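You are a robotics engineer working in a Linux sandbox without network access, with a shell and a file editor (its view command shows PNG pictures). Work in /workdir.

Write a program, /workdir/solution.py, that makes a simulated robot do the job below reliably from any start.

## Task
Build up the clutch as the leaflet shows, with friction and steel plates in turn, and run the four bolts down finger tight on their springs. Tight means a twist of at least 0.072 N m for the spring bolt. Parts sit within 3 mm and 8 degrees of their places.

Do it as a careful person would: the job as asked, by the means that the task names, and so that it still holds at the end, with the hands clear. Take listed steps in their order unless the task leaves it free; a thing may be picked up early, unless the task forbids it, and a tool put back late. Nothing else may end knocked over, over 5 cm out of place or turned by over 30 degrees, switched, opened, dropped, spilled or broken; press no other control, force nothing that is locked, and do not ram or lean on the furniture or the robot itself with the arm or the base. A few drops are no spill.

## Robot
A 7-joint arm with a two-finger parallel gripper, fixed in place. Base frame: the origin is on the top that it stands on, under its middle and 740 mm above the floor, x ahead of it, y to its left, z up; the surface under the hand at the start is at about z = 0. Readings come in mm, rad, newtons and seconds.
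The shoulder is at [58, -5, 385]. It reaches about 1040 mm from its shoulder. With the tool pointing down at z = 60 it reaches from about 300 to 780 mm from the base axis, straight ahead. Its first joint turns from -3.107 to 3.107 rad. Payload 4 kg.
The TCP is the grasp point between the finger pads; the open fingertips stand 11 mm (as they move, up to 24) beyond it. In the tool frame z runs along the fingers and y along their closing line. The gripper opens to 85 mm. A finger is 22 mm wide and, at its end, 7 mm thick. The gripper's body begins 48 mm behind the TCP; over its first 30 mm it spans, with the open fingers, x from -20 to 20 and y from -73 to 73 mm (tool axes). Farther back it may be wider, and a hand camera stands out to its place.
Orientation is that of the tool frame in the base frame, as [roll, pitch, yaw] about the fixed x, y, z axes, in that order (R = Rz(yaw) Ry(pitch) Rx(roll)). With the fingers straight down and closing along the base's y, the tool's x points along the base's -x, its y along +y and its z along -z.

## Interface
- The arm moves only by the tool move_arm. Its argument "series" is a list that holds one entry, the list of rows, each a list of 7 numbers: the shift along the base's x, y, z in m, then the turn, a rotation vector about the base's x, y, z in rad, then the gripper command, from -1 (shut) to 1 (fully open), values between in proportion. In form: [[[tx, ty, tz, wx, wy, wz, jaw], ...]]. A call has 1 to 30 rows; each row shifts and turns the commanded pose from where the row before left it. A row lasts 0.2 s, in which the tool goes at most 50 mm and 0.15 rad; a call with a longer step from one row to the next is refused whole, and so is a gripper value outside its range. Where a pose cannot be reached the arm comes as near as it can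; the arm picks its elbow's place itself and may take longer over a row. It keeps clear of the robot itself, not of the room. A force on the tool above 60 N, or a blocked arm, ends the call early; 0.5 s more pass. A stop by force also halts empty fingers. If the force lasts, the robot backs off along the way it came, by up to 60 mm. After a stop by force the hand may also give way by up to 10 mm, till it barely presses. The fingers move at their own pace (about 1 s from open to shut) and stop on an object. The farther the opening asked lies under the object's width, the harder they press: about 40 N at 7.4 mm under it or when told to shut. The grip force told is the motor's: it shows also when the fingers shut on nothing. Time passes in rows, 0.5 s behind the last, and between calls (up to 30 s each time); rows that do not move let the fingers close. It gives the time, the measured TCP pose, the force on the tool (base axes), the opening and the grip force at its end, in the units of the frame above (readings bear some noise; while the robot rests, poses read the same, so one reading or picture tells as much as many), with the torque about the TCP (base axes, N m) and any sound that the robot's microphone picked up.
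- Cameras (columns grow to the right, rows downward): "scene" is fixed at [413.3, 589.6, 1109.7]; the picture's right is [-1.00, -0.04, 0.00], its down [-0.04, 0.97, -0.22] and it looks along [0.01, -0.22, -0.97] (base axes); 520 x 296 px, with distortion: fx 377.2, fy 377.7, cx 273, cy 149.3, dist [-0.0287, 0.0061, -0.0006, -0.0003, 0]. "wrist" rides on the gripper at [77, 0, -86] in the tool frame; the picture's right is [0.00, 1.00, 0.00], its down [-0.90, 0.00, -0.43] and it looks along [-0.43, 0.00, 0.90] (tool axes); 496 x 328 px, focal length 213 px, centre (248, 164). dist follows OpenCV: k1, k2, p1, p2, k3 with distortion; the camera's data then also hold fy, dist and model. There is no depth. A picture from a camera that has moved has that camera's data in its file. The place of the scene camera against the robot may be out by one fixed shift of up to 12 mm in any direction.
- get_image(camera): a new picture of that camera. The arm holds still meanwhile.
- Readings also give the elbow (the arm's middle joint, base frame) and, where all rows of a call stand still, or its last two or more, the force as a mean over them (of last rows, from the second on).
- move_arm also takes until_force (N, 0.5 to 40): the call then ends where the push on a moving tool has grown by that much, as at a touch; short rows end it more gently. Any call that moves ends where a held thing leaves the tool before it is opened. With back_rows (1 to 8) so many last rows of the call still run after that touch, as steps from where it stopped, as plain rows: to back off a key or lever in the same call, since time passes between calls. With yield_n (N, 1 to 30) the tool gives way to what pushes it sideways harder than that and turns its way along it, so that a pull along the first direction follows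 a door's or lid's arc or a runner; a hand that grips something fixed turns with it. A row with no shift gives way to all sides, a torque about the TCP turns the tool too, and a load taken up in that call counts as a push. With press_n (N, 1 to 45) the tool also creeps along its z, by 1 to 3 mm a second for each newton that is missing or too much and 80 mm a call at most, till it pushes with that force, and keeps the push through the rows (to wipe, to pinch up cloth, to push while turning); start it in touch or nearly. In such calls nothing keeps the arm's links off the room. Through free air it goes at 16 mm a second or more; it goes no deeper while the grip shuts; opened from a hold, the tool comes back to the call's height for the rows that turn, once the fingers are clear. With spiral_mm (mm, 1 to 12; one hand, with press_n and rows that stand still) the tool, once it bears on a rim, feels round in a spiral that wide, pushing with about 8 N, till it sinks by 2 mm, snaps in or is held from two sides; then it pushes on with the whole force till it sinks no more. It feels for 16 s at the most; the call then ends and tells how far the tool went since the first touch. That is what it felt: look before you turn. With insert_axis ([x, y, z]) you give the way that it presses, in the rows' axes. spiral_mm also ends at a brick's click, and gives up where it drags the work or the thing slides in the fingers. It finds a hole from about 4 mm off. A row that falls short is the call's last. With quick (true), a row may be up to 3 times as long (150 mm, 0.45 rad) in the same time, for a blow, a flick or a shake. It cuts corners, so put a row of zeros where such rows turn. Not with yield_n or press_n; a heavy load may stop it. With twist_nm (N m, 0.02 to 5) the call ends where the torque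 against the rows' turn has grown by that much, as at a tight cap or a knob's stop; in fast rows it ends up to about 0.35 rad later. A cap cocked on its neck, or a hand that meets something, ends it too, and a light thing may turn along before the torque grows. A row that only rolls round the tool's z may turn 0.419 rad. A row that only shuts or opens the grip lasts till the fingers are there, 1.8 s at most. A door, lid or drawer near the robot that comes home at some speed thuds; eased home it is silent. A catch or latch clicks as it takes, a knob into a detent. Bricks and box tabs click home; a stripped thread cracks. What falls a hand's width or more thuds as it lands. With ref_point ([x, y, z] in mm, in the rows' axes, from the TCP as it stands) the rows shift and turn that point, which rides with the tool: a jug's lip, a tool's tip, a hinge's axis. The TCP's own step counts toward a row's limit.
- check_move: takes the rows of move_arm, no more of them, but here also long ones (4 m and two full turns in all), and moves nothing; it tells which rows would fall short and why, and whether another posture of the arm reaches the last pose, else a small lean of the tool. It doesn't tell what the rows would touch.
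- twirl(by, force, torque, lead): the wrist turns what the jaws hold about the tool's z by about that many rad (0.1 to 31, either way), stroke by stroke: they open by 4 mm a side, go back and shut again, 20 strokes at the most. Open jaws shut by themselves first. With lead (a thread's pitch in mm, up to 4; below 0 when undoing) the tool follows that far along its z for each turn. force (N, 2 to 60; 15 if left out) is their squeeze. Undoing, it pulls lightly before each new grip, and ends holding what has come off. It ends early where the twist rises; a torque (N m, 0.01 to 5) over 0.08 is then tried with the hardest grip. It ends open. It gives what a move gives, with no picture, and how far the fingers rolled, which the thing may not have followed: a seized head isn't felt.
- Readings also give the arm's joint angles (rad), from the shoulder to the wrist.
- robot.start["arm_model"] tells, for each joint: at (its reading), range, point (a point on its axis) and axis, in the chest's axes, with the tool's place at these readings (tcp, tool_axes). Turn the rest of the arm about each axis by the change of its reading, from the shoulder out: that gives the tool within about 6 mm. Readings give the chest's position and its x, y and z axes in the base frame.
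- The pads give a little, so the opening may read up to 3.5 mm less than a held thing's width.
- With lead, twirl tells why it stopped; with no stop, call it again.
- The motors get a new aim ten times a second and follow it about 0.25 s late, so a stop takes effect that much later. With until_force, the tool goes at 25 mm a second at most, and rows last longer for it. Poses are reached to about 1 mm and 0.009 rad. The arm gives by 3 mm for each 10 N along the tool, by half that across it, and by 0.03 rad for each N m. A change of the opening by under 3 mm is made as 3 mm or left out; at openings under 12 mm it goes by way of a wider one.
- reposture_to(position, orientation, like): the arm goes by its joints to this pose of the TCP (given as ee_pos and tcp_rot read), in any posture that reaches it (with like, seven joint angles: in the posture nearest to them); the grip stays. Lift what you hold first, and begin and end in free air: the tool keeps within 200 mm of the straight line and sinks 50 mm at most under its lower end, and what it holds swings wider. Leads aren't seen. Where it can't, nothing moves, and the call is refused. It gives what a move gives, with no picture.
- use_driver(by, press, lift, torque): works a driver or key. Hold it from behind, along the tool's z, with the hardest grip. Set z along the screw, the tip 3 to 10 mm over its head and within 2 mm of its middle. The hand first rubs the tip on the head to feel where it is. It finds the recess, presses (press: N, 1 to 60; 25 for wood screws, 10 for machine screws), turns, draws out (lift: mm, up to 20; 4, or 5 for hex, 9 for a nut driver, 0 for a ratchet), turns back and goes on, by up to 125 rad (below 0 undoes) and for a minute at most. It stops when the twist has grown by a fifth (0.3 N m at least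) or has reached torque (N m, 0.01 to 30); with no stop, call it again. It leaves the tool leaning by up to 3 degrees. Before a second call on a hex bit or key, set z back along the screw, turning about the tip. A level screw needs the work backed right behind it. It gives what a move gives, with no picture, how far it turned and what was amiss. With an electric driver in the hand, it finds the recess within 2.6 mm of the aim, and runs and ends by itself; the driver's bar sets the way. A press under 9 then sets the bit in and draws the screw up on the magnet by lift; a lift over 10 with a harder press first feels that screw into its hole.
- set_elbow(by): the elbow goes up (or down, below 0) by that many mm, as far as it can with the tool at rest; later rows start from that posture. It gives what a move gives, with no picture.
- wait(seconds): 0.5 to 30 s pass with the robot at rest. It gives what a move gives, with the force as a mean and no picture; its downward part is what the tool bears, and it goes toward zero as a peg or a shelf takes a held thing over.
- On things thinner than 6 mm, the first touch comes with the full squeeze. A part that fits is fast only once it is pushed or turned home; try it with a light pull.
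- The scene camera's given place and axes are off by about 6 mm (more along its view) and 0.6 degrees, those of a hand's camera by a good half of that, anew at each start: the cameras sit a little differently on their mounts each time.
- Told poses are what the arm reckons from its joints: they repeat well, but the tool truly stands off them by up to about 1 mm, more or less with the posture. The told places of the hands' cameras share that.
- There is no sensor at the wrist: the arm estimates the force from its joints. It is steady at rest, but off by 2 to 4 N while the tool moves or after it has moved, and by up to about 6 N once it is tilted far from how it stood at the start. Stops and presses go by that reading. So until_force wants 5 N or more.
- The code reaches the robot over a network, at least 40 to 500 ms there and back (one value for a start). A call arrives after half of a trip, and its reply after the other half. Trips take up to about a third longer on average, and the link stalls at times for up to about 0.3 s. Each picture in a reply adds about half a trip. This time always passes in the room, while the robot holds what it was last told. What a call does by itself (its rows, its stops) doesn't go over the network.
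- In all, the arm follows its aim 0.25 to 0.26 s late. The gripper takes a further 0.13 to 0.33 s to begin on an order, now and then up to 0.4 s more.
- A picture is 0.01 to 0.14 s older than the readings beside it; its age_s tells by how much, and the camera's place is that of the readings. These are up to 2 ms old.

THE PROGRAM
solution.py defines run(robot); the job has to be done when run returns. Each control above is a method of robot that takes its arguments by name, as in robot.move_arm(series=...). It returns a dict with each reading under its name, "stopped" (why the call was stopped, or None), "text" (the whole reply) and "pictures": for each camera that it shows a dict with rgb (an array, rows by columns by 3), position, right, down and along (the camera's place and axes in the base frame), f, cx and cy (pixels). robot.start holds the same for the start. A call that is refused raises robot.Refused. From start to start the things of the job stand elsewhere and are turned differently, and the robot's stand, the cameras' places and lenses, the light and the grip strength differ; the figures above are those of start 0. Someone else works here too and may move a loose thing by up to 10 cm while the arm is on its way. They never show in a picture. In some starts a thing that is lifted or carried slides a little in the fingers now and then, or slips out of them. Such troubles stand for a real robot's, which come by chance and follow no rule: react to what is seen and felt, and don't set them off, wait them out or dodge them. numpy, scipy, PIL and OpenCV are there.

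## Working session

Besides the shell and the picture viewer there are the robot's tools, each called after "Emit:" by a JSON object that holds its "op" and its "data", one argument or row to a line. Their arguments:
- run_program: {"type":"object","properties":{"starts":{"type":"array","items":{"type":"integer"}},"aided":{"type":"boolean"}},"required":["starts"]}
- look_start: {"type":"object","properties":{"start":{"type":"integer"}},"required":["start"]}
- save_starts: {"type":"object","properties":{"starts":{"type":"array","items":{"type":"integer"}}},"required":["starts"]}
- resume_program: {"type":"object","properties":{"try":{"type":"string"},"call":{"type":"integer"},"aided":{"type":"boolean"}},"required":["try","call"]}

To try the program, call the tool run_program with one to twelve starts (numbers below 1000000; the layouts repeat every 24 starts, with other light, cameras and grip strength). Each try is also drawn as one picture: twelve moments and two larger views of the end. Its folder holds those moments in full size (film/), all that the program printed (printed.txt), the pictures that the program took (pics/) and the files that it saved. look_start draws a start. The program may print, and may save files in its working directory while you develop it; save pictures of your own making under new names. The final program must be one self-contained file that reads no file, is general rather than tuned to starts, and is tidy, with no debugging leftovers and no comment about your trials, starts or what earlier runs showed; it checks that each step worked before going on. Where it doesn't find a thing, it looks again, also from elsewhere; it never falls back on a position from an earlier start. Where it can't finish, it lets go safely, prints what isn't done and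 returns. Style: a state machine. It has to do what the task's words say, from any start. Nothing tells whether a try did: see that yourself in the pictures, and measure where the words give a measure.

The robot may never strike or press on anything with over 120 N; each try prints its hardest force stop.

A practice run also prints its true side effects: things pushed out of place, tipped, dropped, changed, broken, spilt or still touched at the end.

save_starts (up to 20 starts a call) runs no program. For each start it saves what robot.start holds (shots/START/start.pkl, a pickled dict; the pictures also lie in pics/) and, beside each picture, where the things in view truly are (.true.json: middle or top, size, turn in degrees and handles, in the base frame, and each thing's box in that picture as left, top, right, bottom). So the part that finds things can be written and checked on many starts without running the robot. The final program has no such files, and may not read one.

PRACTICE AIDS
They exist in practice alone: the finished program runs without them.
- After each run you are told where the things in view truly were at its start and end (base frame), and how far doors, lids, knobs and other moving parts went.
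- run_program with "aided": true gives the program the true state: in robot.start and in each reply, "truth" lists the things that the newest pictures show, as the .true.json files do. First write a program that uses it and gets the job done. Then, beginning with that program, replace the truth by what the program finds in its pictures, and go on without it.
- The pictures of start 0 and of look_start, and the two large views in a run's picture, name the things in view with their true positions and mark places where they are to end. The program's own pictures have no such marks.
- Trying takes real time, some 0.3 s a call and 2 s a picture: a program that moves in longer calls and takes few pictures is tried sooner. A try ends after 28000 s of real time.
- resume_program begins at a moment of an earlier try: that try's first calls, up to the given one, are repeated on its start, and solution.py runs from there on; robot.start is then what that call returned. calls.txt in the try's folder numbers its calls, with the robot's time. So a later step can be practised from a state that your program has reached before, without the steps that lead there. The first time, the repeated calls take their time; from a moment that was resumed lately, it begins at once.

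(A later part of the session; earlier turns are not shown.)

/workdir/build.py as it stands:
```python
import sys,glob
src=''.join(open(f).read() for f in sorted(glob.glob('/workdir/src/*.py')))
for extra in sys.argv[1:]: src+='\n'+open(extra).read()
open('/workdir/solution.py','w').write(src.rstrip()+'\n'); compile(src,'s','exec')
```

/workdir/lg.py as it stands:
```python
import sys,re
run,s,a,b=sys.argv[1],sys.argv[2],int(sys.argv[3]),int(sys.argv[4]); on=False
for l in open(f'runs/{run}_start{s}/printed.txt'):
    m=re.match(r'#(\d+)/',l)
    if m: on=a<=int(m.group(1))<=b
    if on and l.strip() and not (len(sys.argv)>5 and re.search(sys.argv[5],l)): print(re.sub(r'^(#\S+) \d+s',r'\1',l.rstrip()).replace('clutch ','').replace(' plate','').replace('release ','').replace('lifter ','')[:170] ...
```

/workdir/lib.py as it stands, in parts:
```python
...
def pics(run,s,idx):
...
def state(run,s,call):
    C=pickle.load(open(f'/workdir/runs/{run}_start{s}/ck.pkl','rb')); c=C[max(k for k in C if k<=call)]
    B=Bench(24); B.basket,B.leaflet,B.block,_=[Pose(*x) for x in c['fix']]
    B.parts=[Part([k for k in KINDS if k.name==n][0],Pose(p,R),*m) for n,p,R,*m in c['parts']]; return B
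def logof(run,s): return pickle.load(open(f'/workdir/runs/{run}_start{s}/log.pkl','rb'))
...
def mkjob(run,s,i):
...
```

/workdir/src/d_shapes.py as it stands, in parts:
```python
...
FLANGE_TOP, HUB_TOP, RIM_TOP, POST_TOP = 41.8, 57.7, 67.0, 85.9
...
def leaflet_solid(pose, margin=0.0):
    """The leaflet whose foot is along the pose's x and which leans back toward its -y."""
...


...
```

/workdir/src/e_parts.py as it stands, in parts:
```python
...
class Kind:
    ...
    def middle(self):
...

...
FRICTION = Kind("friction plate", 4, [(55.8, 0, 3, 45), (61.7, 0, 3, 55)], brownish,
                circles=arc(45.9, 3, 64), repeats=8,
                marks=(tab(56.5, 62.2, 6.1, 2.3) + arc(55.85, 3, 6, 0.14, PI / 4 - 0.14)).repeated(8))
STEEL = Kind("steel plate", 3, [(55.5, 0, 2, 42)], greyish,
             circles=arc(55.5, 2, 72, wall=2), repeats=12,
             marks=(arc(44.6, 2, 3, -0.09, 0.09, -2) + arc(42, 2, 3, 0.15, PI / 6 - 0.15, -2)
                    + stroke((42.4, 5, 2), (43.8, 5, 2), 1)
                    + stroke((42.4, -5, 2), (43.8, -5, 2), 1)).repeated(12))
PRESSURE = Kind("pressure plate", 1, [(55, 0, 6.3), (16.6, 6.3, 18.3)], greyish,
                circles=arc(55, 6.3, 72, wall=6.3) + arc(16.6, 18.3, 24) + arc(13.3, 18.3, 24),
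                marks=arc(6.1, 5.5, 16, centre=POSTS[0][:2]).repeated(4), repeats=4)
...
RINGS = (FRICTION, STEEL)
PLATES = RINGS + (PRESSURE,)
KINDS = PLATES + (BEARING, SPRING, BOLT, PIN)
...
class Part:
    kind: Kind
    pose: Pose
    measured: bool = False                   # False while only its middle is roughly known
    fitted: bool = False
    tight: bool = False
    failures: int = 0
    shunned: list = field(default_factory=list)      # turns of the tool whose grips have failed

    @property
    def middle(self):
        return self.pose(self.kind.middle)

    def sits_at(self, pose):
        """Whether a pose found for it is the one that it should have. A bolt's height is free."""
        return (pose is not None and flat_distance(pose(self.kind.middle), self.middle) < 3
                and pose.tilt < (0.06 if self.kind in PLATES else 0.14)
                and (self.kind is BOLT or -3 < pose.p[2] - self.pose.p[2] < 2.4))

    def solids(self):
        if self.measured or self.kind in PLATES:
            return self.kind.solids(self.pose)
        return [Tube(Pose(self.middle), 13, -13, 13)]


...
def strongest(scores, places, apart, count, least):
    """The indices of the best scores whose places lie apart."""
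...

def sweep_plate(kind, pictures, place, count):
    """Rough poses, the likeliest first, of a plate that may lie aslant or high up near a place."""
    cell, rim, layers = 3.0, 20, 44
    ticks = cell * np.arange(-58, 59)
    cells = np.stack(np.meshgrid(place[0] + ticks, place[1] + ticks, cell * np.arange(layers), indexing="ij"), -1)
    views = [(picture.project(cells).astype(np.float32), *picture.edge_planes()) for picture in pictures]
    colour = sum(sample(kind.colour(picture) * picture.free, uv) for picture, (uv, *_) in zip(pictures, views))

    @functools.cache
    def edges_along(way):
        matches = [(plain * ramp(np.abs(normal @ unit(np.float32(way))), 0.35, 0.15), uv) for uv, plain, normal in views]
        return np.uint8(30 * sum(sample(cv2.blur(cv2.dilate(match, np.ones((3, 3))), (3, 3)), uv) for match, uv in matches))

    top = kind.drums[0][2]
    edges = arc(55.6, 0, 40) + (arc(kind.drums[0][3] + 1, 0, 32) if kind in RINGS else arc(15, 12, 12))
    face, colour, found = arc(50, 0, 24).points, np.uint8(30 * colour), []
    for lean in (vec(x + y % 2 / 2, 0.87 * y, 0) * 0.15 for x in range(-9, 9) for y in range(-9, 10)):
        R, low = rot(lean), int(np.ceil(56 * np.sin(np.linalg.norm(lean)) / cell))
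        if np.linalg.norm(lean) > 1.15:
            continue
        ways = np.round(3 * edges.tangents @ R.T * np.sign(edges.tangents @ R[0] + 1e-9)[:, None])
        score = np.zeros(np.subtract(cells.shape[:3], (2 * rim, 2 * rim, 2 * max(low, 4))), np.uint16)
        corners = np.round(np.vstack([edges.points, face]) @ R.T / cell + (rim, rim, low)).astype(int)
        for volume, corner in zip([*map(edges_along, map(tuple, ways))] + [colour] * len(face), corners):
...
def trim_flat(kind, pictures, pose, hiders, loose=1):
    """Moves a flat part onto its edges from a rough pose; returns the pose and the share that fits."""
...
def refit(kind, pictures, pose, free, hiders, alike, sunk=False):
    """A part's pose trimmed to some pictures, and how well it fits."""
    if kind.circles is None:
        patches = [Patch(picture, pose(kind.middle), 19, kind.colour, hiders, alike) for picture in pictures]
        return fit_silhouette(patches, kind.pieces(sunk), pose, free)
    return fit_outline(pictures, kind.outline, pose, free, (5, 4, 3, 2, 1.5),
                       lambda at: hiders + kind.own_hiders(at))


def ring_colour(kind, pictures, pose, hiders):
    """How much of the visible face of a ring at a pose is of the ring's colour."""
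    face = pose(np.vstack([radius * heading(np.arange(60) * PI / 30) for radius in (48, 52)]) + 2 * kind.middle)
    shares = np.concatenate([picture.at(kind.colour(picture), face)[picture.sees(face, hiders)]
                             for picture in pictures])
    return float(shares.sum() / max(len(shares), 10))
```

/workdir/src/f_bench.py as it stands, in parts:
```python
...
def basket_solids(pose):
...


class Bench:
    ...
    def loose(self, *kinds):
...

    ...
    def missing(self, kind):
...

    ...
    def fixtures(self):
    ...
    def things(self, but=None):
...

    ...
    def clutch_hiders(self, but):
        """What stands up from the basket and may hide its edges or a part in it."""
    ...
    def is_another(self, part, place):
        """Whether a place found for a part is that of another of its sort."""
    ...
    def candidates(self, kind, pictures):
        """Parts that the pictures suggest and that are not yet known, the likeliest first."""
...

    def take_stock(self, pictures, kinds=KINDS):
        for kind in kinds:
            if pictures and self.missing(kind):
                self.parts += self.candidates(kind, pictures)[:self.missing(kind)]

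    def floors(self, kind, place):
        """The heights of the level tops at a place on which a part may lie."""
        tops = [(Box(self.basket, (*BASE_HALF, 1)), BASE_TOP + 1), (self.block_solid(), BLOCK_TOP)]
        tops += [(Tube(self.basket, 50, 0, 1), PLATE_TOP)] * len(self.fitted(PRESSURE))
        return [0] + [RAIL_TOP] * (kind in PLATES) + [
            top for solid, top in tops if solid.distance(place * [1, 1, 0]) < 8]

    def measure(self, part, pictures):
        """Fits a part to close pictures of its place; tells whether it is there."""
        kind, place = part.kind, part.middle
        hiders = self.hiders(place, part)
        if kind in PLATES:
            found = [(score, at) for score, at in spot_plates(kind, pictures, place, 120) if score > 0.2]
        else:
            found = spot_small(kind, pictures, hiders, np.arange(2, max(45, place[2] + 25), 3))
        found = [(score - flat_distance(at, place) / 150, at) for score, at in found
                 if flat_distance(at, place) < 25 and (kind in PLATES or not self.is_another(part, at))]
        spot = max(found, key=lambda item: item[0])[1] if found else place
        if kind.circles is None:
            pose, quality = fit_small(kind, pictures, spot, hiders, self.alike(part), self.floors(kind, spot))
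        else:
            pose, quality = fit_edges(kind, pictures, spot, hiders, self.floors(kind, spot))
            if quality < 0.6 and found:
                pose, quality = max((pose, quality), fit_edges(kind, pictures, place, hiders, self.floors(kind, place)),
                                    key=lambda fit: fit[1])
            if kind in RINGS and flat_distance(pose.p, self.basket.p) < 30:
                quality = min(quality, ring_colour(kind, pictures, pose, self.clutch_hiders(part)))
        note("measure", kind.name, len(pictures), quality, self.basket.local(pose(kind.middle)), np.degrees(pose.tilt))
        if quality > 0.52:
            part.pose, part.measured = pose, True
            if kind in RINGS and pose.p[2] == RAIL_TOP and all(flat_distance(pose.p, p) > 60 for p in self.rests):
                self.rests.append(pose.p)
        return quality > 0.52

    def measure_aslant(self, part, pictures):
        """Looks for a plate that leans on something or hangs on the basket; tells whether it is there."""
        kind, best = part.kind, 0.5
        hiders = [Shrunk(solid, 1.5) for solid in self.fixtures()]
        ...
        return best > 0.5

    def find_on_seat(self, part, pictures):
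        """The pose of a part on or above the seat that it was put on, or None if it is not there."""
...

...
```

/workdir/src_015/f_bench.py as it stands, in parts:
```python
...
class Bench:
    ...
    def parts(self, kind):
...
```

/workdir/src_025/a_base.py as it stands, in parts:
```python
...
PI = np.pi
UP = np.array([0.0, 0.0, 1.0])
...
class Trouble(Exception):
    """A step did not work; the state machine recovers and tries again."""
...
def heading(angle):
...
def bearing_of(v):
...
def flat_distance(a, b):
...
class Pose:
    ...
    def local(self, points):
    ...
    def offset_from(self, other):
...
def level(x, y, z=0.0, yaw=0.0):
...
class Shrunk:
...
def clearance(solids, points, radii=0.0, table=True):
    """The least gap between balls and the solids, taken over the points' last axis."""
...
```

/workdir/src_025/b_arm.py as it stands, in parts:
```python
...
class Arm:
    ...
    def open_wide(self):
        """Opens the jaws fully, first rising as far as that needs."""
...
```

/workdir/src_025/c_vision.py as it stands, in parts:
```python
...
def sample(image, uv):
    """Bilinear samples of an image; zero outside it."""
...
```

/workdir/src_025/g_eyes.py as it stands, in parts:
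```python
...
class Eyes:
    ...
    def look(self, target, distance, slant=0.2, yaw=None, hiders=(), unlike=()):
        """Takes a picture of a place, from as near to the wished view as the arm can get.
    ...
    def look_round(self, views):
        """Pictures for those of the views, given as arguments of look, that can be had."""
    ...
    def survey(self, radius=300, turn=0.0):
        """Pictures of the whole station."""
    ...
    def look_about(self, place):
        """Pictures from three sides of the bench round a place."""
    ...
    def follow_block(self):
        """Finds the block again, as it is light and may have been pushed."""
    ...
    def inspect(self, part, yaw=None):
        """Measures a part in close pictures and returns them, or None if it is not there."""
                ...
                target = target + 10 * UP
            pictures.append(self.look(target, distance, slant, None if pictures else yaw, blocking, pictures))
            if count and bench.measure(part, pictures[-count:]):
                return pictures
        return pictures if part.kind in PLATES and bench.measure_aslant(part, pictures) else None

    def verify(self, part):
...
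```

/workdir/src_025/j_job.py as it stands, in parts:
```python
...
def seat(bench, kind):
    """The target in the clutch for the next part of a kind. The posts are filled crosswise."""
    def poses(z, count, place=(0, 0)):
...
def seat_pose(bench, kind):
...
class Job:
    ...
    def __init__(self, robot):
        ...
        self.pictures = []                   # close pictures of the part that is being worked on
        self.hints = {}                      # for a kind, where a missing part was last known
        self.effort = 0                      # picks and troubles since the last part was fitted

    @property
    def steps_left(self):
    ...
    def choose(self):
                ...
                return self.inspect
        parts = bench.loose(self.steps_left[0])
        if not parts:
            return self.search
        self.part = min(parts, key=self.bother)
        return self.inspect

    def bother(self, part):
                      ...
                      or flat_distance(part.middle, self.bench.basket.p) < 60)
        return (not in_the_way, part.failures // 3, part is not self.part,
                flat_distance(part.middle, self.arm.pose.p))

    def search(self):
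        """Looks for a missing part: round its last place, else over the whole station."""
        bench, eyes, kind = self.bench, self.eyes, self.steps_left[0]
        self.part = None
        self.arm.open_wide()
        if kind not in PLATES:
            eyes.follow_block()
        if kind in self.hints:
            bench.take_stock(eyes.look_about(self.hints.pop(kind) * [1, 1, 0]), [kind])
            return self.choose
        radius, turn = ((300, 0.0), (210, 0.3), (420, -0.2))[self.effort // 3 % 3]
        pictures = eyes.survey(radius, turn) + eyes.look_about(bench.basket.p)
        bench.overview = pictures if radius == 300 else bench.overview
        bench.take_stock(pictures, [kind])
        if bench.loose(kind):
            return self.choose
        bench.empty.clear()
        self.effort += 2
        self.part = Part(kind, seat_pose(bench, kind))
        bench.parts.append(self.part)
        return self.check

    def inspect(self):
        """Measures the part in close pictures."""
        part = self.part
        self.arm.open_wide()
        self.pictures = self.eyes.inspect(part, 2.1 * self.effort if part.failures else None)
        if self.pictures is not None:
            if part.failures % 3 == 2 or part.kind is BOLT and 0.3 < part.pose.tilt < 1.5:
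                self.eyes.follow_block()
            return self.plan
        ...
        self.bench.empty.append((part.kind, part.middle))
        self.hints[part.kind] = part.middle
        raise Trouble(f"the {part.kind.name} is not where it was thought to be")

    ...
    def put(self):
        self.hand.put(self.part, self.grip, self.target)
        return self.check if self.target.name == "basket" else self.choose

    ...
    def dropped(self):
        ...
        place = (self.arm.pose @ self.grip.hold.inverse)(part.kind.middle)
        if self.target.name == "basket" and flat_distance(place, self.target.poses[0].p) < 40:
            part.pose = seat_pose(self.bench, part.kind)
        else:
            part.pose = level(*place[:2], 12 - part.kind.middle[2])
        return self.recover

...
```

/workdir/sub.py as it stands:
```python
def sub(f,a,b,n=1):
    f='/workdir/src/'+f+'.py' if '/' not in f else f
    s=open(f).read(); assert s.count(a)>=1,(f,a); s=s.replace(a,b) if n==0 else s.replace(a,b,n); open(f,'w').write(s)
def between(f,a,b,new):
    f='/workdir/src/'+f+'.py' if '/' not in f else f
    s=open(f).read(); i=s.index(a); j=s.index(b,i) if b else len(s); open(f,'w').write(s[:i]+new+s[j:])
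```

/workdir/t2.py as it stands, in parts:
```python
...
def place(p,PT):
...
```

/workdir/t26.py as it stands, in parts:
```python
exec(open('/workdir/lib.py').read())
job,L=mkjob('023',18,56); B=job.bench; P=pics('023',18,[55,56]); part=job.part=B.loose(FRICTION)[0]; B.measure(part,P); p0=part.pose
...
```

```bash
cd /workdir && python lg.py 025 99 203 240 | head -16; echo ---; python lg.py 025 101 225 262 | head -14; echo ---103; python lg.py 025 103 52 90 | head -24; echo ---106; python lg.py 025 106 455 505 aslant| head -30; echo ---99;  python lg.py 025 99 1295 1330 | head -20
```

```text
#204/55 measure steel 2 0.87 [-341.6 129.7 13.0] 0.00
#204/55 ===== 5 steel [-341.6 129.7 13.0] tilt 0 2
      T steel [-341.8 129.0 13.0] yaw -152 tilt 0
#204/55 plan basket 0.00 w 14.50 24.50 lean 15.00 [-0.0 -0.0 19.6] t 3.81
#207/56 hover steel 0.87 [0.7 -0.7 0.9 | -0.1 -0.3 0.1]
#210/56 grip 14.40 14.50 [0.3 -0.3 -0.2 | 0.0 0.5 0.0]
#213/57 hold steel 2 0.24 0.65 [8.4 0.8 -0.5 | -2.8 8.6 -9.9] 12.80
#216/57 !! pick ('steel', 5) tcp [-293.2 121.8 38.7] w 24.40
Trouble: the steel has slid in the fingers and is put back
#224/59 measure steel 2 0.89 [-341.6 120.3 13.0] 0.00
#224/59 ===== 5 steel [-341.6 120.3 13.0] tilt 0 2
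      T steel [-342.5 119.8 13.0] yaw -141 tilt 0
#224/59 plan basket 0.00 w 14.00 24.00 lean 20.00 [-0.0 0.0 16.7] t 4.73
#227/60 hover steel 0.85 [-0.0 -0.2 0.3 | -0.1 0.1 0.1]
#230/60 grip 12.40 14.00 [0.1 0.8 -0.5 | 0.0 0.3 -0.3]
#233/61 hold steel 1 0.67 0.67 [0.3 -0.2 -0.4 | 0.4 -0.1 0.2] 12.40
---
#227/60 hover steel 0.75 [0.2 -0.1 -0.0 | -0.0 -0.0 0.0]
#230/60 grip 14.30 14.50 [1.3 0.0 0.5 | -0.2 0.1 0.1]
#233/61 hold steel 91 0.20 0.26 [2.2 -0.7 6.2 | 17.0 27.4 10.4] 12.40
#237/61 !! pick ('steel', 5) tcp [-337.5 128.0 35.7] w 24.30
Trouble: the steel has slid in the fingers and is put back
#243/63 measure steel 2 0.83 [-384.6 115.9 13.0] 0.00
#243/63 ===== 5 steel [-384.6 115.9 13.0] tilt 0 2
      T steel [-385.0 116.0 13.0] yaw -126 tilt 0
#243/63 plan basket 0.00 w 14.00 24.00 lean 20.00 [-0.0 0.0 16.7] t 2.03
#246/64 hover steel 0.81 [-0.2 -0.3 -0.5 | -0.2 0.0 0.2]
#249/64 grip 12.40 14.00 [0.0 0.1 -0.4 | 0.4 0.1 0.3]
#252/65 hold steel 1 0.76 0.76 [0.2 -0.4 -0.4 | 0.1 -0.0 -0.3] 12.40
#256/66 hold steel 1 0.72 0.72 [-0.2 -0.1 0.1 | -0.1 -0.0 -0.1] 12.40
#256/66 drift 0.78 [-0.2 -0.3 -0.2 | 0.0 0.0 -0.0]
---103
#55/18 measure friction 2 0.68 [240.4 138.5 13.5] 0.00
#55/18 ===== 0 friction [240.4 138.5 13.5] tilt 0 2
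      T friction [240.3 138.6 14.0] yaw -168 tilt 0
#55/18 plan basket 0.00 w 11.70 21.70 lean 10.00 [0.0 0.0 16.7] t 1.01
#58/19 hover friction 0.73 [-0.1 -0.3 -0.0 | -0.1 0.1 -0.1]
#61/19 grip 11.20 11.70 [-0.1 -0.1 0.4 | 0.2 0.0 0.1]
#64/20 hold friction 1 0.77 0.77 [0.3 -0.4 -0.5 | -0.2 0.1 0.3] 11.20
#64/20 !! put ('friction', 0) tcp [190.5 145.8 73.7] w 11.20
Trouble: no clear way to a pose
#69/21 hold friction 91 0.31 0.38 [5.7 1.2 4.3 | -6.9 4.0 20.3] 11.60
#69/21 !! put ('friction', 0) tcp [-47.5 17.2 127.4] w 11.60
Trouble: the friction is not seen in the fingers
#72/22 hold friction 91 0.27 0.43 [1.0 -0.4 10.9 | -1.4 13.4 21.4] 11.60
#72/22 drift 0.82 [0.1 -0.1 0.9 | 0.0 0.0 0.1]
#75/22 down False [-0.7 0.6 0.2 | -0.0 -0.1 -0.1] [2.0 -0.3 1.5]
#82/24 seat friction 0.53 0.72 [0.4 0.0 23.7 | 2.7 -0.7 -157.0]
#87/26 seat friction 0.47 0.72 [0.7 0.9 22.9 | 1.2 3.1 157.7]
#87/26 check friction False False ease
      T friction [-0.6 0.4 68.0] yaw -157 tilt 0
---106
#456/130 measure pressure 2 0.89 [221.5 269.5 9.1] 0.00
#456/130 ===== 7 pressure [221.5 269.5 9.1] tilt 0 2
      T pressure [220.3 268.9 9.0] yaw -120 tilt 0
#456/130 plan basket 0.00 w 33.20 43.20 lean 0.00 [0.0 0.0 18.0] t 0.07
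#459/131 hover pressure 0.09 [-1.4 -0.1 0.1 | -0.2 0.1 0.4]
#459/131 !! pick ('pressure', 7) tcp [221.8 269.4 68.6] w 43.50
Trouble: the pressure is not seen where it was
#465/133 measure pressure 2 0.13 [221.9 272.2 9.1] 0.00
#467/134 measure pressure 3 0.11 [221.2 271.5 9.1] 0.00
#469/135 measure pressure 2 0.14 [213.8 278.8 9.1] 0.00
#469/135 ===== 7 pressure [155.4 313.3 8.5] tilt 0 4
      T pressure [155.4 313.1 9.0] yaw -122 tilt 0
#469/135 plan basket 0.00 w 33.20 43.20 lean 0.02 [0.0 0.0 18.0] t 0.05
#472/136 hover pressure 0.86 [-0.5 0.7 -0.5 | 0.1 0.2 -0.1]
#475/136 grip 32.80 33.20 [0.2 0.4 0.5 | -0.0 0.1 0.0]
#478/137 hold pressure 91 0.56 0.57 [-0.2 -0.3 -2.3 | 0.6 -9.3 0.2] 32.80
#478/137 !! put ('pressure', 7) tcp [155.9 313.5 76.3] w 32.80
Trouble: the pressure cannot be put on the basket as it is held
#479/137 !! put ('pressure', 7) tcp [156.1 313.0 121.0] w 32.80
Trouble: the pressure cannot be put on the basket as it is held
#480/137 !! put ('pressure', 7) tcp [155.8 313.2 166.1] w 32.80
Trouble: the pressure cannot be put on the basket as it is held
#484/137 down False [-0.4 1.1 1.1 | 0.1 0.0 0.0] [-2.4 -0.1 0.3]
#491/139 measure pressure 2 0.92 [222.7 270.3 9.1] 0.00
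#491/139 ===== 7 pressure [222.7 270.3 9.1] tilt 0 2
      T pressure [222.3 268.9 9.0] yaw -92 tilt 0
#491/139 plan basket 0.00 w 33.20 43.20 lean 0.00 [0.0 0.0 18.0] t 0.07
#494/140 hover pressure 0.89 [0.6 0.0 -0.6 | 0.1 -0.1 0.1]
#498/140 grip 32.80 33.20 [0.4 -0.2 0.8 | 0.2 0.1 0.5]
#501/141 hold pressure 1 0.87 0.87 [-0.5 -0.1 -0.1 | 0.1 -0.4 -0.0] 32.80
---99
#1296/364 block 0.75 [2.8 3.7 0.0 | 0.0 0.0 2.4]
#1296/364 ===== 15 bolt [91.0 274.9 8.0] tilt 61 2
#1296/364 plan block 0.00 w 19.00 29.00 lean 15.00 [-4.0 -0.0 20.0] t 3.58
#1299/365 hover bolt 0.82 [-0.4 0.8 0.0 | -0.0 0.0 -5.4]
#1303/365 grip 18.80 19.00 [1.1 -0.8 0.1 | -0.0 0.0 0.1]
#1306/366 hold bolt 2 0.89 0.89 [3.4 0.0 -5.4 | 0.0 -3.0 0.0] 18.80
#1306/366 !! put ('bolt', 15) tcp [99.3 282.4 71.6] w 18.80
Trouble: the bolt cannot be put on the block as it is held
#1307/366 !! put ('bolt', 15) tcp [99.3 282.3 116.8] w 18.80
Trouble: the bolt cannot be put on the block as it is held
#1308/366 !! put ('bolt', 15) tcp [98.4 282.0 161.8] w 18.80
Trouble: the bolt cannot be put on the block as it is held
#1312/366 down False [-0.1 -0.0 1.2 | 0.0 0.4 0.2] [2.4 -0.6 1.0]
#1319/368 measure bolt 2 0.86 [143.3 204.0 10.1] 110.00
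#1319/368 ===== 15 bolt [143.3 204.0 10.1] tilt 110 2
#1319/368 plan bench 61.00 w 19.00 29.00 lean 5.00 [0.0 0.0 17.0] t 0.43
#1322/369 hover bolt 0.88 [0.1 -0.3 0.0 | -0.0 0.0 -0.3]
#1326/369 grip 18.80 19.00 [0.0 0.3 0.5 | -0.2 0.0 -0.2]
#1329/370 hold bolt 2 0.90 0.90 [-0.2 -0.1 0.2 | 0.0 0.0 0.0] 18.80
```

```bash
cd /workdir && python lg.py 025 102 1024 1060 | head -24; echo; python lg.py 025 102 1130 1160 | head -14; echo; python lg.py 025 102 1245 1275 | head; echo; python lg.py 025 99 1160 1190 | head -12
```

```text
#1026/256 down True [0.6 -0.4 3.9 | 0.1 -0.1 0.2] [0.4 0.5 0.5]
#1027/256 spiral [-3.6 1.5 -1.6 | 0.1 0.7 1.1] [1.5 -0.5 0.8] stopped in row 2: it sank and bears again, or is held from two sides; the commanded pose is now the measured
#1030/256 !! inspect ('bolt', 14) tcp [-100.7 113.1 69.6] w 84.70
Trouble: no view of a place
#1031/256 !! inspect ('bolt', 14) tcp [-100.9 112.9 114.9] w 84.70
Trouble: no view of a place
#1032/256 !! inspect ('bolt', 14) tcp [-100.7 112.9 159.5] w 84.70
Trouble: no view of a place
#1033/256 !! inspect ('bolt', 14) tcp [-100.9 113.3 204.8] w 84.70
Trouble: no view of a place
#1040/258 measure bolt 2 0.86 [-92.5 124.7 18.5] 0.00
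#1040/258 ===== 14 bolt [-92.5 124.7 18.5] tilt 0 2
      T spring bolt [-93.3 124.3 18.0] yaw -81 tilt 0
#1040/258 plan basket 0.00 w 11.00 21.00 lean 0.00 [0.0 0.0 21.0] t 0.31
#1043/259 hover bolt 0.84 [0.0 -0.0 0.0 | 0.0 0.0 0.0]
#1046/259 grip 13.60 11.00 [0.1 -0.3 0.2 | 0.1 0.0 0.0]
#1049/260 hold bolt 2 0.78 0.78 [-0.5 -0.4 0.1 | -0.0 -0.0 0.0] 13.60
#1052/261 hold bolt 2 0.85 0.85 [-0.5 0.0 -0.1 | -0.0 0.0 -0.0] 13.60
#1052/261 drift 0.86 [0.1 -0.1 0.3 | 0.0 0.0 0.1]
#1056/261 down False [0.1 -0.3 -0.9 | 0.1 0.1 0.0] [-3.3 -1.6 5.5]
#1057/261 spiral [0.5 -0.7 -1.1 | 0.8 0.7 -3.4] [-9.9 12.7 5.2]
#1059/261 pull [0.6 -1.3 0.0 | -0.1 0.5 -34.3] [1.2 2.4 1.9] stopped in row 3: the force on the tool changed by as much a

#1137/276 hold bolt 2 0.67 0.67 [0.2 -0.0 0.1 | -0.0 0.0 -0.0] 18.30
#1137/276 drift 0.87 [0.8 -0.6 0.7 | 0.0 0.0 0.1]
#1140/276 down True [-0.4 0.3 3.6 | 0.1 -0.1 0.1] [2.1 -1.1 0.8]
#1141/276 spiral [6.3 -4.8 -5.0 | 0.2 0.0 0.2] [1.9 0.7 2.6] stopped in row 2: it sank and bears again, or is held from two sides; the commanded pose is now the measured 
#1141/276 !! put ('bolt', 15) tcp [-106.6 103.7 40.9] w 18.30 stopped in row 2: it sank and bears again, or is held from two sides; the comman
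Trouble: the bolt did not go in
#1144/277 hold bolt 2 0.62 0.84 [-2.2 0.3 -1.7 | 0.0 -40.0 -0.0] 18.30
#1144/277 drift 0.89 [0.8 -0.6 0.8 | 0.0 0.0 -0.1]
#1147/277 down False [0.2 -0.1 0.6 | 0.0 -0.3 -0.2] [-0.5 1.5 1.8]
#1154/279 measure bolt 2 0.00 [-90.9 124.2 30.1] 110.00
#1157/280 measure bolt 3 0.80 [-91.0 124.5 30.1] 110.00
#1157/280 ===== 15 bolt [-91.0 124.5 30.1] tilt 110 3
      T spring bolt [-91.3 124.3 30.0] yaw 5 tilt 117
#1157/280 plan bench 61.00 w 19.00 29.00 lean 10.00 [0.0 0.0 17.0] t 0.69

#1247/297 hold bolt 2 0.83 0.83 [-0.0 -0.1 0.1 | -0.0 -0.0 -0.0] 13.60
#1247/297 drift 0.79 [-0.3 0.1 -0.1 | 0.0 0.0 0.0]
#1252/297 down True [-0.4 -0.4 -0.4 | 0.1 0.0 0.1] [-0.8 1.1 1.7]
#1253/297 spiral [-0.1 -0.7 -0.8 | 0.8 0.4 0.7] [-6.3 7.0 8.7]
#1256/297 pull [-1.5 -0.2 6.0 | -0.4 0.2 -34.3] [-3.3 13.0 -14.3]
#1256/297 !! put ('bolt', 15) tcp [-20.9 -18.4 128.0] w 11.90
Trouble: the bolt's thread has not caught
#1262/299 seat bolt 0.91 0 [-0.3 0.7 0.9 | -0.1 -0.4 -0.0]
#1262/299 check bolt True False tighten
#1265/300 hover bolt 0.92 [-0.4 0.3 0.0 | 0.0 0.0 0.0]

#1160/340 grip 18.40 19.00 [-0.2 -0.1 -0.0 | 0.2 0.1 0.2]
#1163/341 hold bolt 2 0.84 0.85 [-4.7 -0.0 5.1 | -0.0 5.0 -0.0] 18.40
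#1168/342 hold bolt 2 0.91 0.91 [0.4 0.1 -0.0 | -0.0 0.0 -0.0] 18.40
#1168/342 drift 0.81 [-0.0 -0.2 1.2 | 0.0 0.0 0.0]
#1171/342 down True [0.0 -0.3 3.7 | -0.2 -0.0 0.1] [0.9 -2.7 1.9]
#1172/342 spiral [-5.4 1.6 -1.2 | -0.3 0.5 -0.1] [0.6 -2.5 2.3] stopped in row 2: it sank and bears again, or is held from two sides; the commanded pose is now the measur
#1172/342 !! put ('bolt', 14) tcp [-94.4 113.9 46.6] w 18.40 stopped in row 2: it sank and bears again, or is held from two sides; the comman
Trouble: the bolt did not go in
#1175/343 hold bolt 2 0.91 0.91 [-0.3 -0.0 -0.0 | 0.0 0.0 0.0] 18.40
#1175/343 drift 0.83 [0.0 -0.5 1.3 | 0.0 0.0 0.0]
#1179/343 down True [0.6 -0.2 3.3 | 0.0 0.1 -0.1] [0.8 -1.6 1.8]
#1180/343 spiral [1.2 2.5 -1.6 | 0.1 0.2 0.0] [0.4 3.8 8.5]
```

```bash
cd /workdir && cat > t38.py <<'E'
import glob,re,sys
for run in sys.argv[1:]:
  for d in sorted(glob.glob(f'runs/{run}_start*')):
    L=[l.rstrip() for l in open(d+'/printed.txt')]; out=[]
    for i,l in enumerate(L):
        if ' plan block' in l:
            dn=[j for j in range(i,min(i+12,len(L))) if ' down ' in L[j]]
            if not dn: continue
            j=dn[0]; z=re.search(r'down (\w)\w+ \[\S+ \S+ (\S+)',L[j]); sp=re.search(r'spiral \[(\S+ \S+ \S+)',L[j+1]); nx=[m for m in L[j:j+12] if '=====' in m]
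            out.append('%s/%s%s%s%s>%s'%(re.search(r'lean (\d+)',l).group(1),re.search(r'\[(\S+)',l).group(1),z.group(1),z.group(2),'S(%s)'%sp.group(1) if sp else '',re.search(r'tilt (\d+)',nx[0]).group(1) if nx else '?'))
    print(d[5:],' | '.join(out))
E
python t38.py 023 025
```

```text
023_start13 15/4.0F0.7>0 | 15/-4.0F-0.5>0 | 15/-4.0F0.5>0 | 15/4.0F-0.3>0
023_start14 15/-4.0F0.2>0 | 15/-4.0F0.3>0 | 15/-4.0F0.9>0 | 15/-4.0F0.2>0
023_start15 15/4.0T4.1S(-3.3 1.3 -1.5)>0 | 15/4.0T4.3S(-3.1 1.0 -1.1)>0 | 15/4.0T4.1S(6.0 -5.3 -4.4)>110 | 15/4.0T3.5S(-3.0 1.1 -4.7)>61 | 15/4.0T2.7S(-3.9 1.4 -3.8)>0 | 15/4.0T4.1S(-1.0 -0.1 3.0)>110 | 15/-4.0T4.8S(-3.3 2.1 -1.5)>110 | 15/-4.0T4.3S(1.5 -5.4 -1.9)>? | 15/-4.0T5.0S(2.2 4.6 -1.6)>0
023_start17 15/-4.0F-0.1>0 | 15/4.0F-0.9>0 | 15/4.0F-0.6>0 | 15/4.0F2.3S(-1.3 -0.2 -2.2)>0
023_start18 
023_start2 15/4.0F-0.6>0 | 15/4.0F-0.4>0 | 15/-4.0F0.5>0 | 15/-4.0F-0.1>0
023_start22 15/-4.0F0.1>0 | 15/-4.0F-0.3>0 | 15/-4.0F0.2>0 | 15/-4.0F0.0>0 | 45/-4.0F-0.8>0
023_start23 15/4.0F0.6>0 | 15/-4.0F-1.1>0
023_start3 15/-4.0F0.3>0 | 15/-4.0F0.4>0 | 15/-4.0F-0.2>0 | 15/-4.0F-0.1>0
023_start5 15/-4.0F-0.2>0 | 15/4.0F0.4>0 | 15/4.0F0.5>0 | 15/-4.0T4.3S(-3.1 -4.7 -1.8)>0
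023_start6 15/-4.0F-1.4>0 | 15/4.0F0.5>0 | 15/4.0F-0.3>0 | 15/-4.0F-0.2>0
023_start9 15/4.0F-0.8>0 | 15/-4.0F0.5>0 | 15/-4.0F-0.1>0 | 15/-4.0F-0.1>0 | 25/0.0F0.1>0
025_start100 
025_start101 
025_start102 15/-4.0F1.0>0 | 15/4.0T3.9S(-3.6 1.5 -1.6)>0 | 15/4.0T3.6S(6.3 -4.8 -5.0)>110 | 15/4.0F0.1>0 | 15/4.0F0.2>0
025_start103 
025_start104 15/-4.0F0.2>0
025_start105 
025_start106 
025_start107 
025_start96 
025_start97 
025_start98 
025_start99 45/-4.0F0.2>0 | 45/-4.0T3.7S(-5.4 1.6 -1.2)>0 | 15/-4.0F1.2>110 | 15/-4.0F-0.3>0
```

```bash
cd /workdir && cat > p10.py <<'E'
from sub import *
# ---- lost parts are searched for first
sub('j_job','''        self.hints = {}                      # for a kind, where a missing part was last known
''','''        self.hints = {}                      # for a kind, where a missing part was last known
        self.searches = {}                   # for a kind, the searches to be made before going on
''')
sub('j_job','''        parts = bench.loose(self.steps_left[0])
        if not parts:
            return self.search
        self.part = min(parts, key=self.bother)
''','''        kind = self.steps_left[0]
        if not bench.loose(kind) or bench.missing(kind) and self.searches.get(kind, 0) > 0:
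            return self.search
        self.part = min(bench.loose(kind), key=self.bother)
''')
sub('j_job','''        return (not in_the_way, part.failures // 3, part is not self.part,
''','''        return (not in_the_way, not part.guessed, part.failures // 3, part is not self.part,
''')
between('j_job','    def search(self):','    def inspect(self):','''    def search(self):
        """Looks for a missing part: round its last place, else all over, and at last on its seat."""
        bench, eyes, kind = self.bench, self.eyes, self.steps_left[0]
        self.part = None
        self.searches[kind] = self.searches.get(kind, 0) - 1
        self.arm.open_wide()
        if kind not in PLATES:
            eyes.follow_block()
        near = kind in self.hints
        if near:
            pictures = eyes.look_about(self.hints.pop(kind) * [1, 1, 0])
        else:
            radius, turn = next(self.surveys)
            pictures = eyes.survey(radius, turn) + eyes.look_about(bench.basket.p)
            bench.overview = pictures if radius == 300 else bench.overview
        found = bench.take_stock(pictures, [kind])
        for part in found:
            part.guessed = True
        if found or near:
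            return self.choose
        bench.empty.clear()
        self.effort += 2
        self.part = Part(kind, seat_pose(bench, kind), guessed=True)
        bench.parts.append(self.part)
        return self.check

''')
sub('j_job','''        self.effort = 0                      # picks''','''        self.surveys = itertools.cycle(((300, 0.0), (210, 0.3), (420, -0.2)))
        self.effort = 0                      # picks''')
sub('j_job','''        if self.pictures is not None:
            if part.failures''','''        if self.pictures is not None:
            part.guessed = False
            if part.failures''')
sub('j_job','''        self.hints[part.kind] = part.middle
        raise Trouble(f"the {part.kind.name} is not where''','''        if not part.guessed:
            self.hints[part.kind], self.searches[part.kind] = part.middle, 3
        raise Trouble(f"the {part.kind.name} is not where''')
sub('j_job','''                self.effort = 0
                self.bench.empty.clear()''','''                self.effort, part.guessed = 0, False
                self.bench.empty.clear()''')
sub('e_parts','''    fitted: bool = False
''','''    guessed: bool = False                    # True from a search until a close look has found it
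    fitted: bool = False
''')
between('f_bench','    def take_stock(','    def floors(','''    def take_stock(self, pictures, kinds=KINDS):
        """Adds the likeliest candidates for the parts that are missing, and returns them."""
        known = len(self.parts)
        for kind in kinds:
            if pictures and self.missing(kind):
                self.parts += self.candidates(kind, pictures)[:self.missing(kind)]
        return self.parts[known:]

''')
# ---- where a dropped part is thought to be
sub('j_job','''        if self.target.name == "basket" and flat_distance(place, self.target.poses[0].p) < 40:
            part.pose = seat_pose(self.bench, part.kind)
        else:
            part.pose = level(*place[:2], 12 - part.kind.middle[2])
''','''        home = seat_pose(self.bench, part.kind)
        if flat_distance(place, home.p) < (60 if part.kind in PLATES else 20):
            part.pose = home
        else:
            height = RIM_TOP if flat_distance(place, self.bench.basket.p) < 55 else 12
            part.pose = level(*place[:2], height - part.kind.middle[2])
''')
sub('j_job','''        if self.target''','''        if self.target''')
sub('j_job','''    if kind.circles is None:
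        yield replace(''','''    if kind not in PLATES:
        yield replace(''')
sub('g_eyes','''            pictures.append(self.look(target, distance, slant, None if pictures else yaw, blocking, pictures))
''','''            view = target, distance, slant, None if pictures else yaw
            pictures += (self.look_round([(*view, blocking, pictures)])
                         or [self.look(*view, [leaflet_solid(bench.leaflet)], pictures)])
''')
# ---- plates cannot lie inside the fixed things
sub('e_parts','''    face = pose(np.vstack([radius * heading(np.arange(60) * PI / 30) for radius in (48, 52)]) + 2 * kind.middle)
''','''    face = pose(np.vstack([radius * heading(np.arange(60) * PI / 30) for radius in (48, 52)])
                + kind.drums[0][2] * UP)
''')
sub('e_parts','''def ring_colour(kind, pictures, pose, hiders):
    """How much of the visible face of a ring at a pose is of the ring's colour."""''','''def face_colour(kind, pictures, pose, hiders):
    """How much of the visible outer face of a plate at a pose is of the plate's colour."""''')
sub('f_bench','ring_colour','face_colour',0)
sub('f_bench','''            if kind in RINGS and flat_distance(pose.p, self.basket.p) < 30:
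                quality = min(quality, face_colour(kind, pictures, pose, self.clutch_hiders(part)))
''','''            if kind in PLATES and flat_distance(pose.p, self.basket.p) < 70:
                quality = min(quality, face_colour(kind, pictures, pose, self.clutch_hiders(part)))
                quality *= self.has_room(kind, pose)
''')
sub('f_bench','''    def measure(self, part, pictures):''','''    def has_room(self, kind, pose):
        """Whether a plate could be at a pose without cutting through the fixed things."""
        edges = [radius * heading(np.arange(72) * PI / 36) + UP for radius in (46, 55)]
        return clearance(self.fixtures(), pose(np.vstack(edges))) > -4

    def measure(self, part, pictures):''')
between('f_bench','        kind, best = part.kind, 0.5','    def find_on_seat','''        kind, best = part.kind, 0.3
        hiders = [Shrunk(solid, 1.5) for solid in self.fixtures()]
        for rough in sweep_plate(kind, pictures, part.middle, basket_solids(self.basket), 14):
            pose, share = trim_flat(kind, pictures, rough, hiders)
            colour = face_colour(kind, pictures, pose, hiders)
            note("aslant", share, colour, self.basket.local(pose.p), np.degrees(pose.tilt), self.has_room(kind, pose))
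            if (share * colour > best and colour > 0.6 and self.has_room(kind, pose)
                    and not self.is_another(part, pose(kind.middle))):
                part.pose, part.measured, best = pose, True, share * colour
        return best > 0.3

''')
sub('f_bench','''        note("seat", kind.name, quality, face_colour(kind, pictures, pose, hiders) if kind in RINGS else 0, pose.offset_from(part.pose))
        if kind in RINGS:
            return pose if quality > 0.4 and face_colour(kind, pictures, pose, hiders) > 0.55 else None
        return pose if quality > (0.55 if kind is PRESSURE else 0.48) else None
''','''        note("seat", kind.name, quality, face_colour(kind, pictures, pose, hiders) if kind in PLATES else 0, pose.offset_from(part.pose))
        if kind in PLATES and face_colour(kind, pictures, pose, hiders) < 0.55:
            return None
        return pose if quality > (0.4 if kind in RINGS else 0.55 if kind is PRESSURE else 0.48) else None
''')
sub('e_parts','def sweep_plate(kind, pictures, place, count):','def sweep_plate(kind, pictures, place, solids, count):')
sub('e_parts','''    colour = sum(sample(kind.colour(picture) * picture.free, uv) for picture, (uv, *_) in zip(pictures, views))
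''','''    weight = np.float32(30 * (clearance(solids, cells[..., None, :], table=False) > 1.5))
    colour = sum(sample(kind.colour(picture) * picture.free, uv) for picture, (uv, *_) in zip(pictures, views))
''')
sub('e_parts','return np.uint8(30 * sum(','return np.uint8(weight * sum(')
sub('e_parts','np.uint8(30 * colour)','np.uint8(weight * colour)')
# dev tools: Part's fields by name
sub('/workdir/lib.py','Pose(p,R),*m) for n,p,R,*m in','Pose(p,R),m[0],False,*m[1:]) for n,p,R,*m in')
sub('/workdir/dev3.py','Pose(p,R),*m) for n,p,R,*m in','Pose(p,R),m[0],False,*m[1:]) for n,p,R,*m in')
E
python p10.py && cat > t39.py <<'E'
exec(open('lib.py').read())
import sys
def note(*a):
    if a[0]!='aslant' or a[1]*a[2]>.27: print('   ',*[np.round(x,2) if isinstance(x,(float,np.ndarray)) else x for x in a])
C=[(96,[63,64,65,66],STEEL,0),(100,[81,82,83,84],STEEL,0),(107,[88,89,95,96],PRESSURE,0),(96,[87,88,94,95],STEEL,0),(98,[135,136,141,142],PRESSURE,0),(96,[38,39,40,41],STEEL,0),(100,[63,64,65,66],STEEL,0),(103,[84,85,86,87],FRICTION,0)]
for s,idx,kind,_ in C[int(sys.argv[1])::2]:
    job,L=mkjob('025',s,idx[0]); B=job.bench; P=pics('025',s,idx); print(s,[p.log['tag'][0] for p in P])
    part=Part(kind,seat_pose(B,kind)); 
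    lo=B.loose(kind)
    if lo and not B.missing(kind): B.parts.remove(min(lo,key=lambda p:flat_distance(p.middle,B.basket.p)))
    B.parts.append(part)
    print('  T',[(B.basket.local(t['centre']).round().tolist(),t['tilt']) for t in P[0].log['truth'] if kind.name.split()[0] in t['name'] and flat_distance(t['centre'],B.basket.p)<200])
    print('  ',B.measure(part,P[:2])); part.pose=seat_pose(B,kind); t0=time.time(); print('  ',B.measure_aslant(part,P),B.basket.local(part.middle).round(1),time.time()-t0)
E
python t39.py 0 > /tmp/o0 2>&1 & python t39.py 1 > /tmp/o1 2>&1; wait; cat /tmp/o0 /tmp/o1
```

```text
96 ['inspect', 'inspect', 'inspect', 'inspect']
  T [([2.0, -54.0, 46.0], 55), ([1.0, -0.0, 46.0], 0)]
    measure steel plate 2 0.27 [-0.49  0.03 49.15] 1.12
   False
    aslant 0.39 0.87 [ -0.11 -51.19  43.62] 60.42 True
   True [ -0.1 -52.1  44.1] 17.159559726715088
107 ['inspect', 'inspect', 'inspect', 'inspect']
  T [([-14.0, 1.0, 96.0], 0)]
    measure pressure plate 2 0.0 [-3.35 -5.55 28.71] 1.72
   False
    aslant 0.82 1.0 [-14.43   2.42  85.73] 0.65 True
    aslant 0.82 1.0 [-14.42   2.42  85.74] 0.67 True
    aslant 0.83 1.0 [-14.43   2.42  85.74] 0.66 True
    aslant 0.82 1.0 [-14.43   2.42  85.73] 0.62 True
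    aslant 0.82 1.0 [-14.43   2.43  85.73] 0.65 True
    aslant 0.82 1.0 [-14.42   2.42  85.74] 0.66 True
    aslant 0.82 1.0 [-14.43   2.42  85.74] 0.67 True
    aslant 0.64 1.0 [-14.47   3.26  83.51] 3.07 True
    aslant 0.52 1.0 [-14.69   3.15  82.39] 8.01 True
    aslant 0.78 1.0 [-14.35   2.72  85.08] 0.95 True
    aslant 0.48 1.0 [-15.28   2.07  80.96] 7.56 True
    aslant 0.47 1.0 [-14.54   3.45  81.17] 8.13 True
    aslant 0.61 1.0 [-14.53   3.36  83.3 ] 3.37 True
    aslant 0.4 0.87 [-16.07   3.97  84.32] 23.19 False
   True [-14.3   2.4  94.9] 14.813502550125122
98 ['inspect', 'inspect', 'inspect', 'inspect']
  T [([172.0, -4.0, 18.0], 159)]
    measure pressure plate 2 0.0 [-2.95 -4.61 28.19] 0.14
   False
    aslant 0.41 0.67 [-8.05 -3.89 69.28] 14.26 True
    aslant 0.41 0.72 [15.78  8.   65.71] 43.64 False
    aslant 0.4 0.71 [-17.17   7.24  65.37] 39.35 False
    aslant 0.39 0.74 [-13.71 -12.74  67.73] 47.17 False
   False [ 0.   0.  67.3] 12.012869834899902
100 ['inspect', 'inspect', 'inspect', 'inspect']
  T [([-3.0, -52.0, 47.0], 57), ([0.0, 0.0, 46.0], 0)]
    measure steel plate 2 0.17 [ 0.54  0.5  49.32] 0.74
   False
    aslant 0.69 0.72 [ -1.86 -51.04  46.25] 56.85 True
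    aslant 0.36 0.75 [13.59 11.96 66.42] 40.56 False
    aslant 0.38 0.74 [-6.48 19.85 68.9 ] 36.09 True
    aslant 0.4 0.72 [  0.51 -43.54  45.39] 45.98 True
    aslant 0.39 0.75 [ 0.9  17.49 66.38] 40.14 False
   True [ -1.9 -51.9  46.8] 12.765462160110474
100 ['inspect', 'inspect', 'inspect', 'inspect']
  T [([-3.0, -52.0, 47.0], 57), ([0.0, 0.0, 46.0], 0)]
    measure steel plate 2 0.21 [ 0.39  0.15 49.11] 1.04
   False
    aslant 0.45 0.8 [ -1.63 -48.28  44.9 ] 61.96 True
    aslant 0.33 0.83 [  0.07 -45.58  40.21] 48.83 False
    aslant 0.37 0.75 [  0.87 -15.22  69.25] 21.45 True
    aslant 0.38 0.76 [ -4.11 -48.32  49.64] 49.79 True
   True [ -1.6 -49.2  45.4] 17.298461437225342
96 ['inspect', 'inspect', 'inspect', 'inspect']
  T [([1.0, -59.0, 42.0], 48), ([2.0, -1.0, 70.0], 14), ([1.0, -0.0, 46.0], 0)]
    measure steel plate 2 0.57 [ 1.82 -3.1  56.52] 7.23
   True
    aslant 0.83 0.96 [ 1.07 -2.7  69.17] 13.64 True
    aslant 0.83 0.96 [ 1.08 -2.7  69.17] 13.64 True
    aslant 0.34 0.88 [ 0.41 -0.63 66.12] 7.35 True
    aslant 0.83 0.96 [ 1.08 -2.7  69.17] 13.64 True
    aslant 0.83 0.96 [ 1.07 -2.7  69.17] 13.65 True
    aslant 0.83 0.96 [ 1.08 -2.7  69.17] 13.65 True
    aslant 0.83 0.96 [ 1.08 -2.7  69.17] 13.65 True
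    aslant 0.5 0.94 [ 1.22 -2.04 73.11] 8.35 True
    aslant 0.32 0.89 [  53.02 -110.49   66.99] 54.25 True
    aslant 0.34 0.88 [ 0.69  0.29 67.5 ] 7.12 True
    aslant 0.47 0.95 [ -0.02 -59.86  40.63] 47.97 True
    aslant 0.42 0.91 [ 1.23 -1.87 75.8 ] 4.7 True
    aslant 0.33 0.89 [-2.03 -1.04 69.17] 28.94 True
   True [ 1.1 -2.5 70.1] 14.597433090209961
96 ['inspect', 'inspect', 'inspect', 'inspect']
  T [([-45.0, -7.0, 66.0], 21)]
    measure steel plate 2 0.37 [ 0.19  0.37 44.76] 0.7
   False
    aslant 0.66 1.0 [-45.08  -8.12  65.58] 20.63 True
    aslant 0.66 1.0 [-45.08  -8.12  65.59] 20.63 True
    aslant 0.66 1.0 [-45.08  -8.13  65.58] 20.64 True
   True [-45.4  -8.2  66.5] 11.97248363494873
103 ['inspect', 'inspect', 'inspect', 'inspect']
  T [([45.0, -40.0, 49.0], 34), ([0.0, 0.0, 43.0], 0), ([0.0, 0.0, 52.0], 0), ([0.0, 0.0, 48.0], 0)]
    measure friction plate 2 0.0 [ 4.65 -9.07 52.46] 5.21
   False
    aslant 0.57 0.74 [ 44.53 -38.77  46.56] 35.54 True
    aslant 0.52 0.79 [17.11 85.36 55.82] 59.66 False
    aslant 0.51 0.8 [ 0.13 84.46 57.36] 59.63 True
    aslant 0.51 0.82 [-18.61  85.54  55.56] 59.69 False
    aslant 0.57 0.81 [ 44.82 -39.02  45.74] 33.17 True
    aslant 0.59 0.74 [ 44.63 -38.77  46.51] 35.53 True
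   True [ 45.3 -39.7  47. ] 11.961425304412842
```

```bash
cd /workdir && cat > p11.py <<'E'
from sub import *
sub('f_bench','''                quality = min(quality, face_colour(kind, pictures, pose, self.clutch_hiders(part)))
                quality *= self.has_room(kind, pose)
''','''                quality = min(quality - 0.08, face_colour(kind, pictures, pose, self.clutch_hiders(part)))
                quality *= self.has_room(pose)
''')
sub('f_bench','def has_room(self, kind, pose):','def has_room(self, pose):')
between('f_bench','    def measure_aslant(','    def find_on_seat','''    def fit_aslant(self, part, pictures, rough):
        """A score and the pose for a plate that may lean on something or hang on the basket."""
        kind, hiders = part.kind, [Shrunk(solid, 1.5) for solid in self.fixtures()]
        pose, share = trim_flat(kind, pictures, rough, hiders)
        colour = face_colour(kind, pictures, pose, hiders)
        note("aslant", share, colour, self.basket.local(pose.p), np.degrees(pose.tilt), self.has_room(pose))
        possible = colour > 0.6 and self.has_room(pose) and not self.is_another(part, pose(kind.middle))
        return share * colour * possible, pose

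    def guess_aslant(self, part, pictures):
        """The few likeliest poses of such a plate near its place."""
        roughs = sweep_plate(part.kind, pictures, part.middle, basket_solids(self.basket), 14)
        scores, poses = zip(*(self.fit_aslant(part, pictures, rough) for rough in roughs))
        return [poses[k] for k in strongest(scores, np.array([pose.p for pose in poses]), 12, 3, 0.27)]

''')
sub('g_eyes','''        return pictures if part.kind in PLATES and bench.measure_aslant(part, pictures) else None
''','''        for guess in bench.guess_aslant(part, pictures) if part.kind in PLATES else ():
            pictures = []
            for side in (-0.6, 0.6):
                pictures += self.look_round([(guess.p, 190, 0.25 + guess.tilt / 3, bearing_of(-guess.axis) + side,
                                              [leaflet_solid(bench.leaflet)], pictures)])
            score, pose = bench.fit_aslant(part, pictures, guess) if pictures else (0, None)
            if score > 0.38:
                part.pose, part.measured = pose, True
                return pictures
        return None
''')
E
python p11.py && cat mock.py | head -60 && python build.py devbase.py dev3.py && timeout 500 python mock.py 014 8 | tail -12
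```

```text
# kinematic mock of the robot: tests the flow of the states and the planner on the parts seen at a start
import sys
exec(open('lib.py').read())
VERB=len(sys.argv)>3
def note(*a): pass
class Fake:
    class Refused(Exception): pass
    def __init__(s,st): s.start=st; s.r={k:v for k,v in st.items() if k!='pictures'}; s.r['stopped']=None; s.w=0; s.n=0
    def setpose(s,P,like=None):
        q=s.job.arm.refine(vec(*(like if like is not None else s.r['joint angles'])),P); s.n+=1
        s.r=dict(s.r,ee_pos=P.p.tolist(),tcp_rot=Rotation.from_matrix(P.R).as_euler('xyz').tolist(),stopped=None); s.r['joint angles']=q.tolist(); return s.r
    def reposture_to(s,position,orientation,like): return s.setpose(Pose(vec(*position),Rotation.from_euler('xyz',orientation).as_matrix()),like)
    def move_arm(s,series,**k):
        P=s.job.arm.pose; assert len(series[0])<=30
        for r in series[0]: P=P.nudged(vec(*r[:6])*[1e3,1e3,1e3,1,1,1]); assert np.linalg.norm(r[:3])<.0501 and np.linalg.norm(r[3:6])<.15
        if k.get('until_force')==14: s.r=dict(s.r,stopped='force'); return s.r
        s.setpose(P); w=42.5*(r[6]+1); s.r['grip_width']=w if w>1 else s.job.grip.pinch.width; return s.r
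    def check_move(s,**k): return {}
    def twirl(s,**k): s.w+=1; s.r=dict(s.r,stopped='torque asked' if s.w%7 in (6,0) else None,grip_width=20); s.r['fingers rolled']=8; return s.r
run_,s=sys.argv[1],int(sys.argv[2])
B,out=close(s,run_); B.take_stock(B.overview)
for kind,c,Q,t in out:
    if B.loose(kind): part=min(B.loose(kind),key=lambda p:flat_distance(p.middle,c)); B.measure(part,Q)
r=Fake(start(s)); job=r.job=Job(r); job.bench.__dict__.update(B.__dict__); B=job.bench
Eyes.snap=lambda self:B.overview[0]; Eyes.drift=lambda *a:NO_SHIFT
def refit(kind,pics,pose,*a): return pose,.9
def measure(self,part,pics): part.measured=True; return True
Bench.measure=measure; Bench.find_on_seat=lambda self,part,p:part.pose; Bench.clutter=lambda self,p,place,f=Bench.clutter:f(self,B.overview,place)
_plan=Job.plan
def plan(self):
    t0=time.time(); n=_plan(self); g=self.grip; print(self.part.kind.name[:3],round(np.degrees(self.part.pose.tilt)),'>',self.target.name[:3],'l%.0f'%np.degrees(lean_of(g.start.R@g.hold.R)),'%.0fs'%(time.time()-t0) if time.time()-t0>3 else '',end='| '); return n
Job.plan=plan
job.run(job.choose); print('calls',r.n)
pre 1 > ben l5 | fri 1 > bas l15 | ste 0 > bas l0 | fri 0 > bas l5 | ste 0 > bas l5 | fri 2 > bas l4 | ste 9 > bas l2 11s| fri 0 > bas l15 | pre 0 > bas l0 | rel 0 > bas l0 | lif 0 > bas l0 | spr 0 > bas l0 | spr 0 > bas l0 | spr 0 > bas l0 | spr 0 > bas l0 | bol 110 > ben l0 | bol 110 > ben l10 | bol 61 > blo l20 4s| bol 0 > bas l0 | bol 110 > ben l5 | bol 61 > blo l20 3s| bol 0 > bas l0 | bol 110 > ben l10 | bol 61 > blo l20 | bol 0 > bas l0 | bol 110 > ben l20 | bol 61 > blo l20 | bol 0 > bas l0 | The clutch is built up and its four bolts are finger tight.
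calls 597
```

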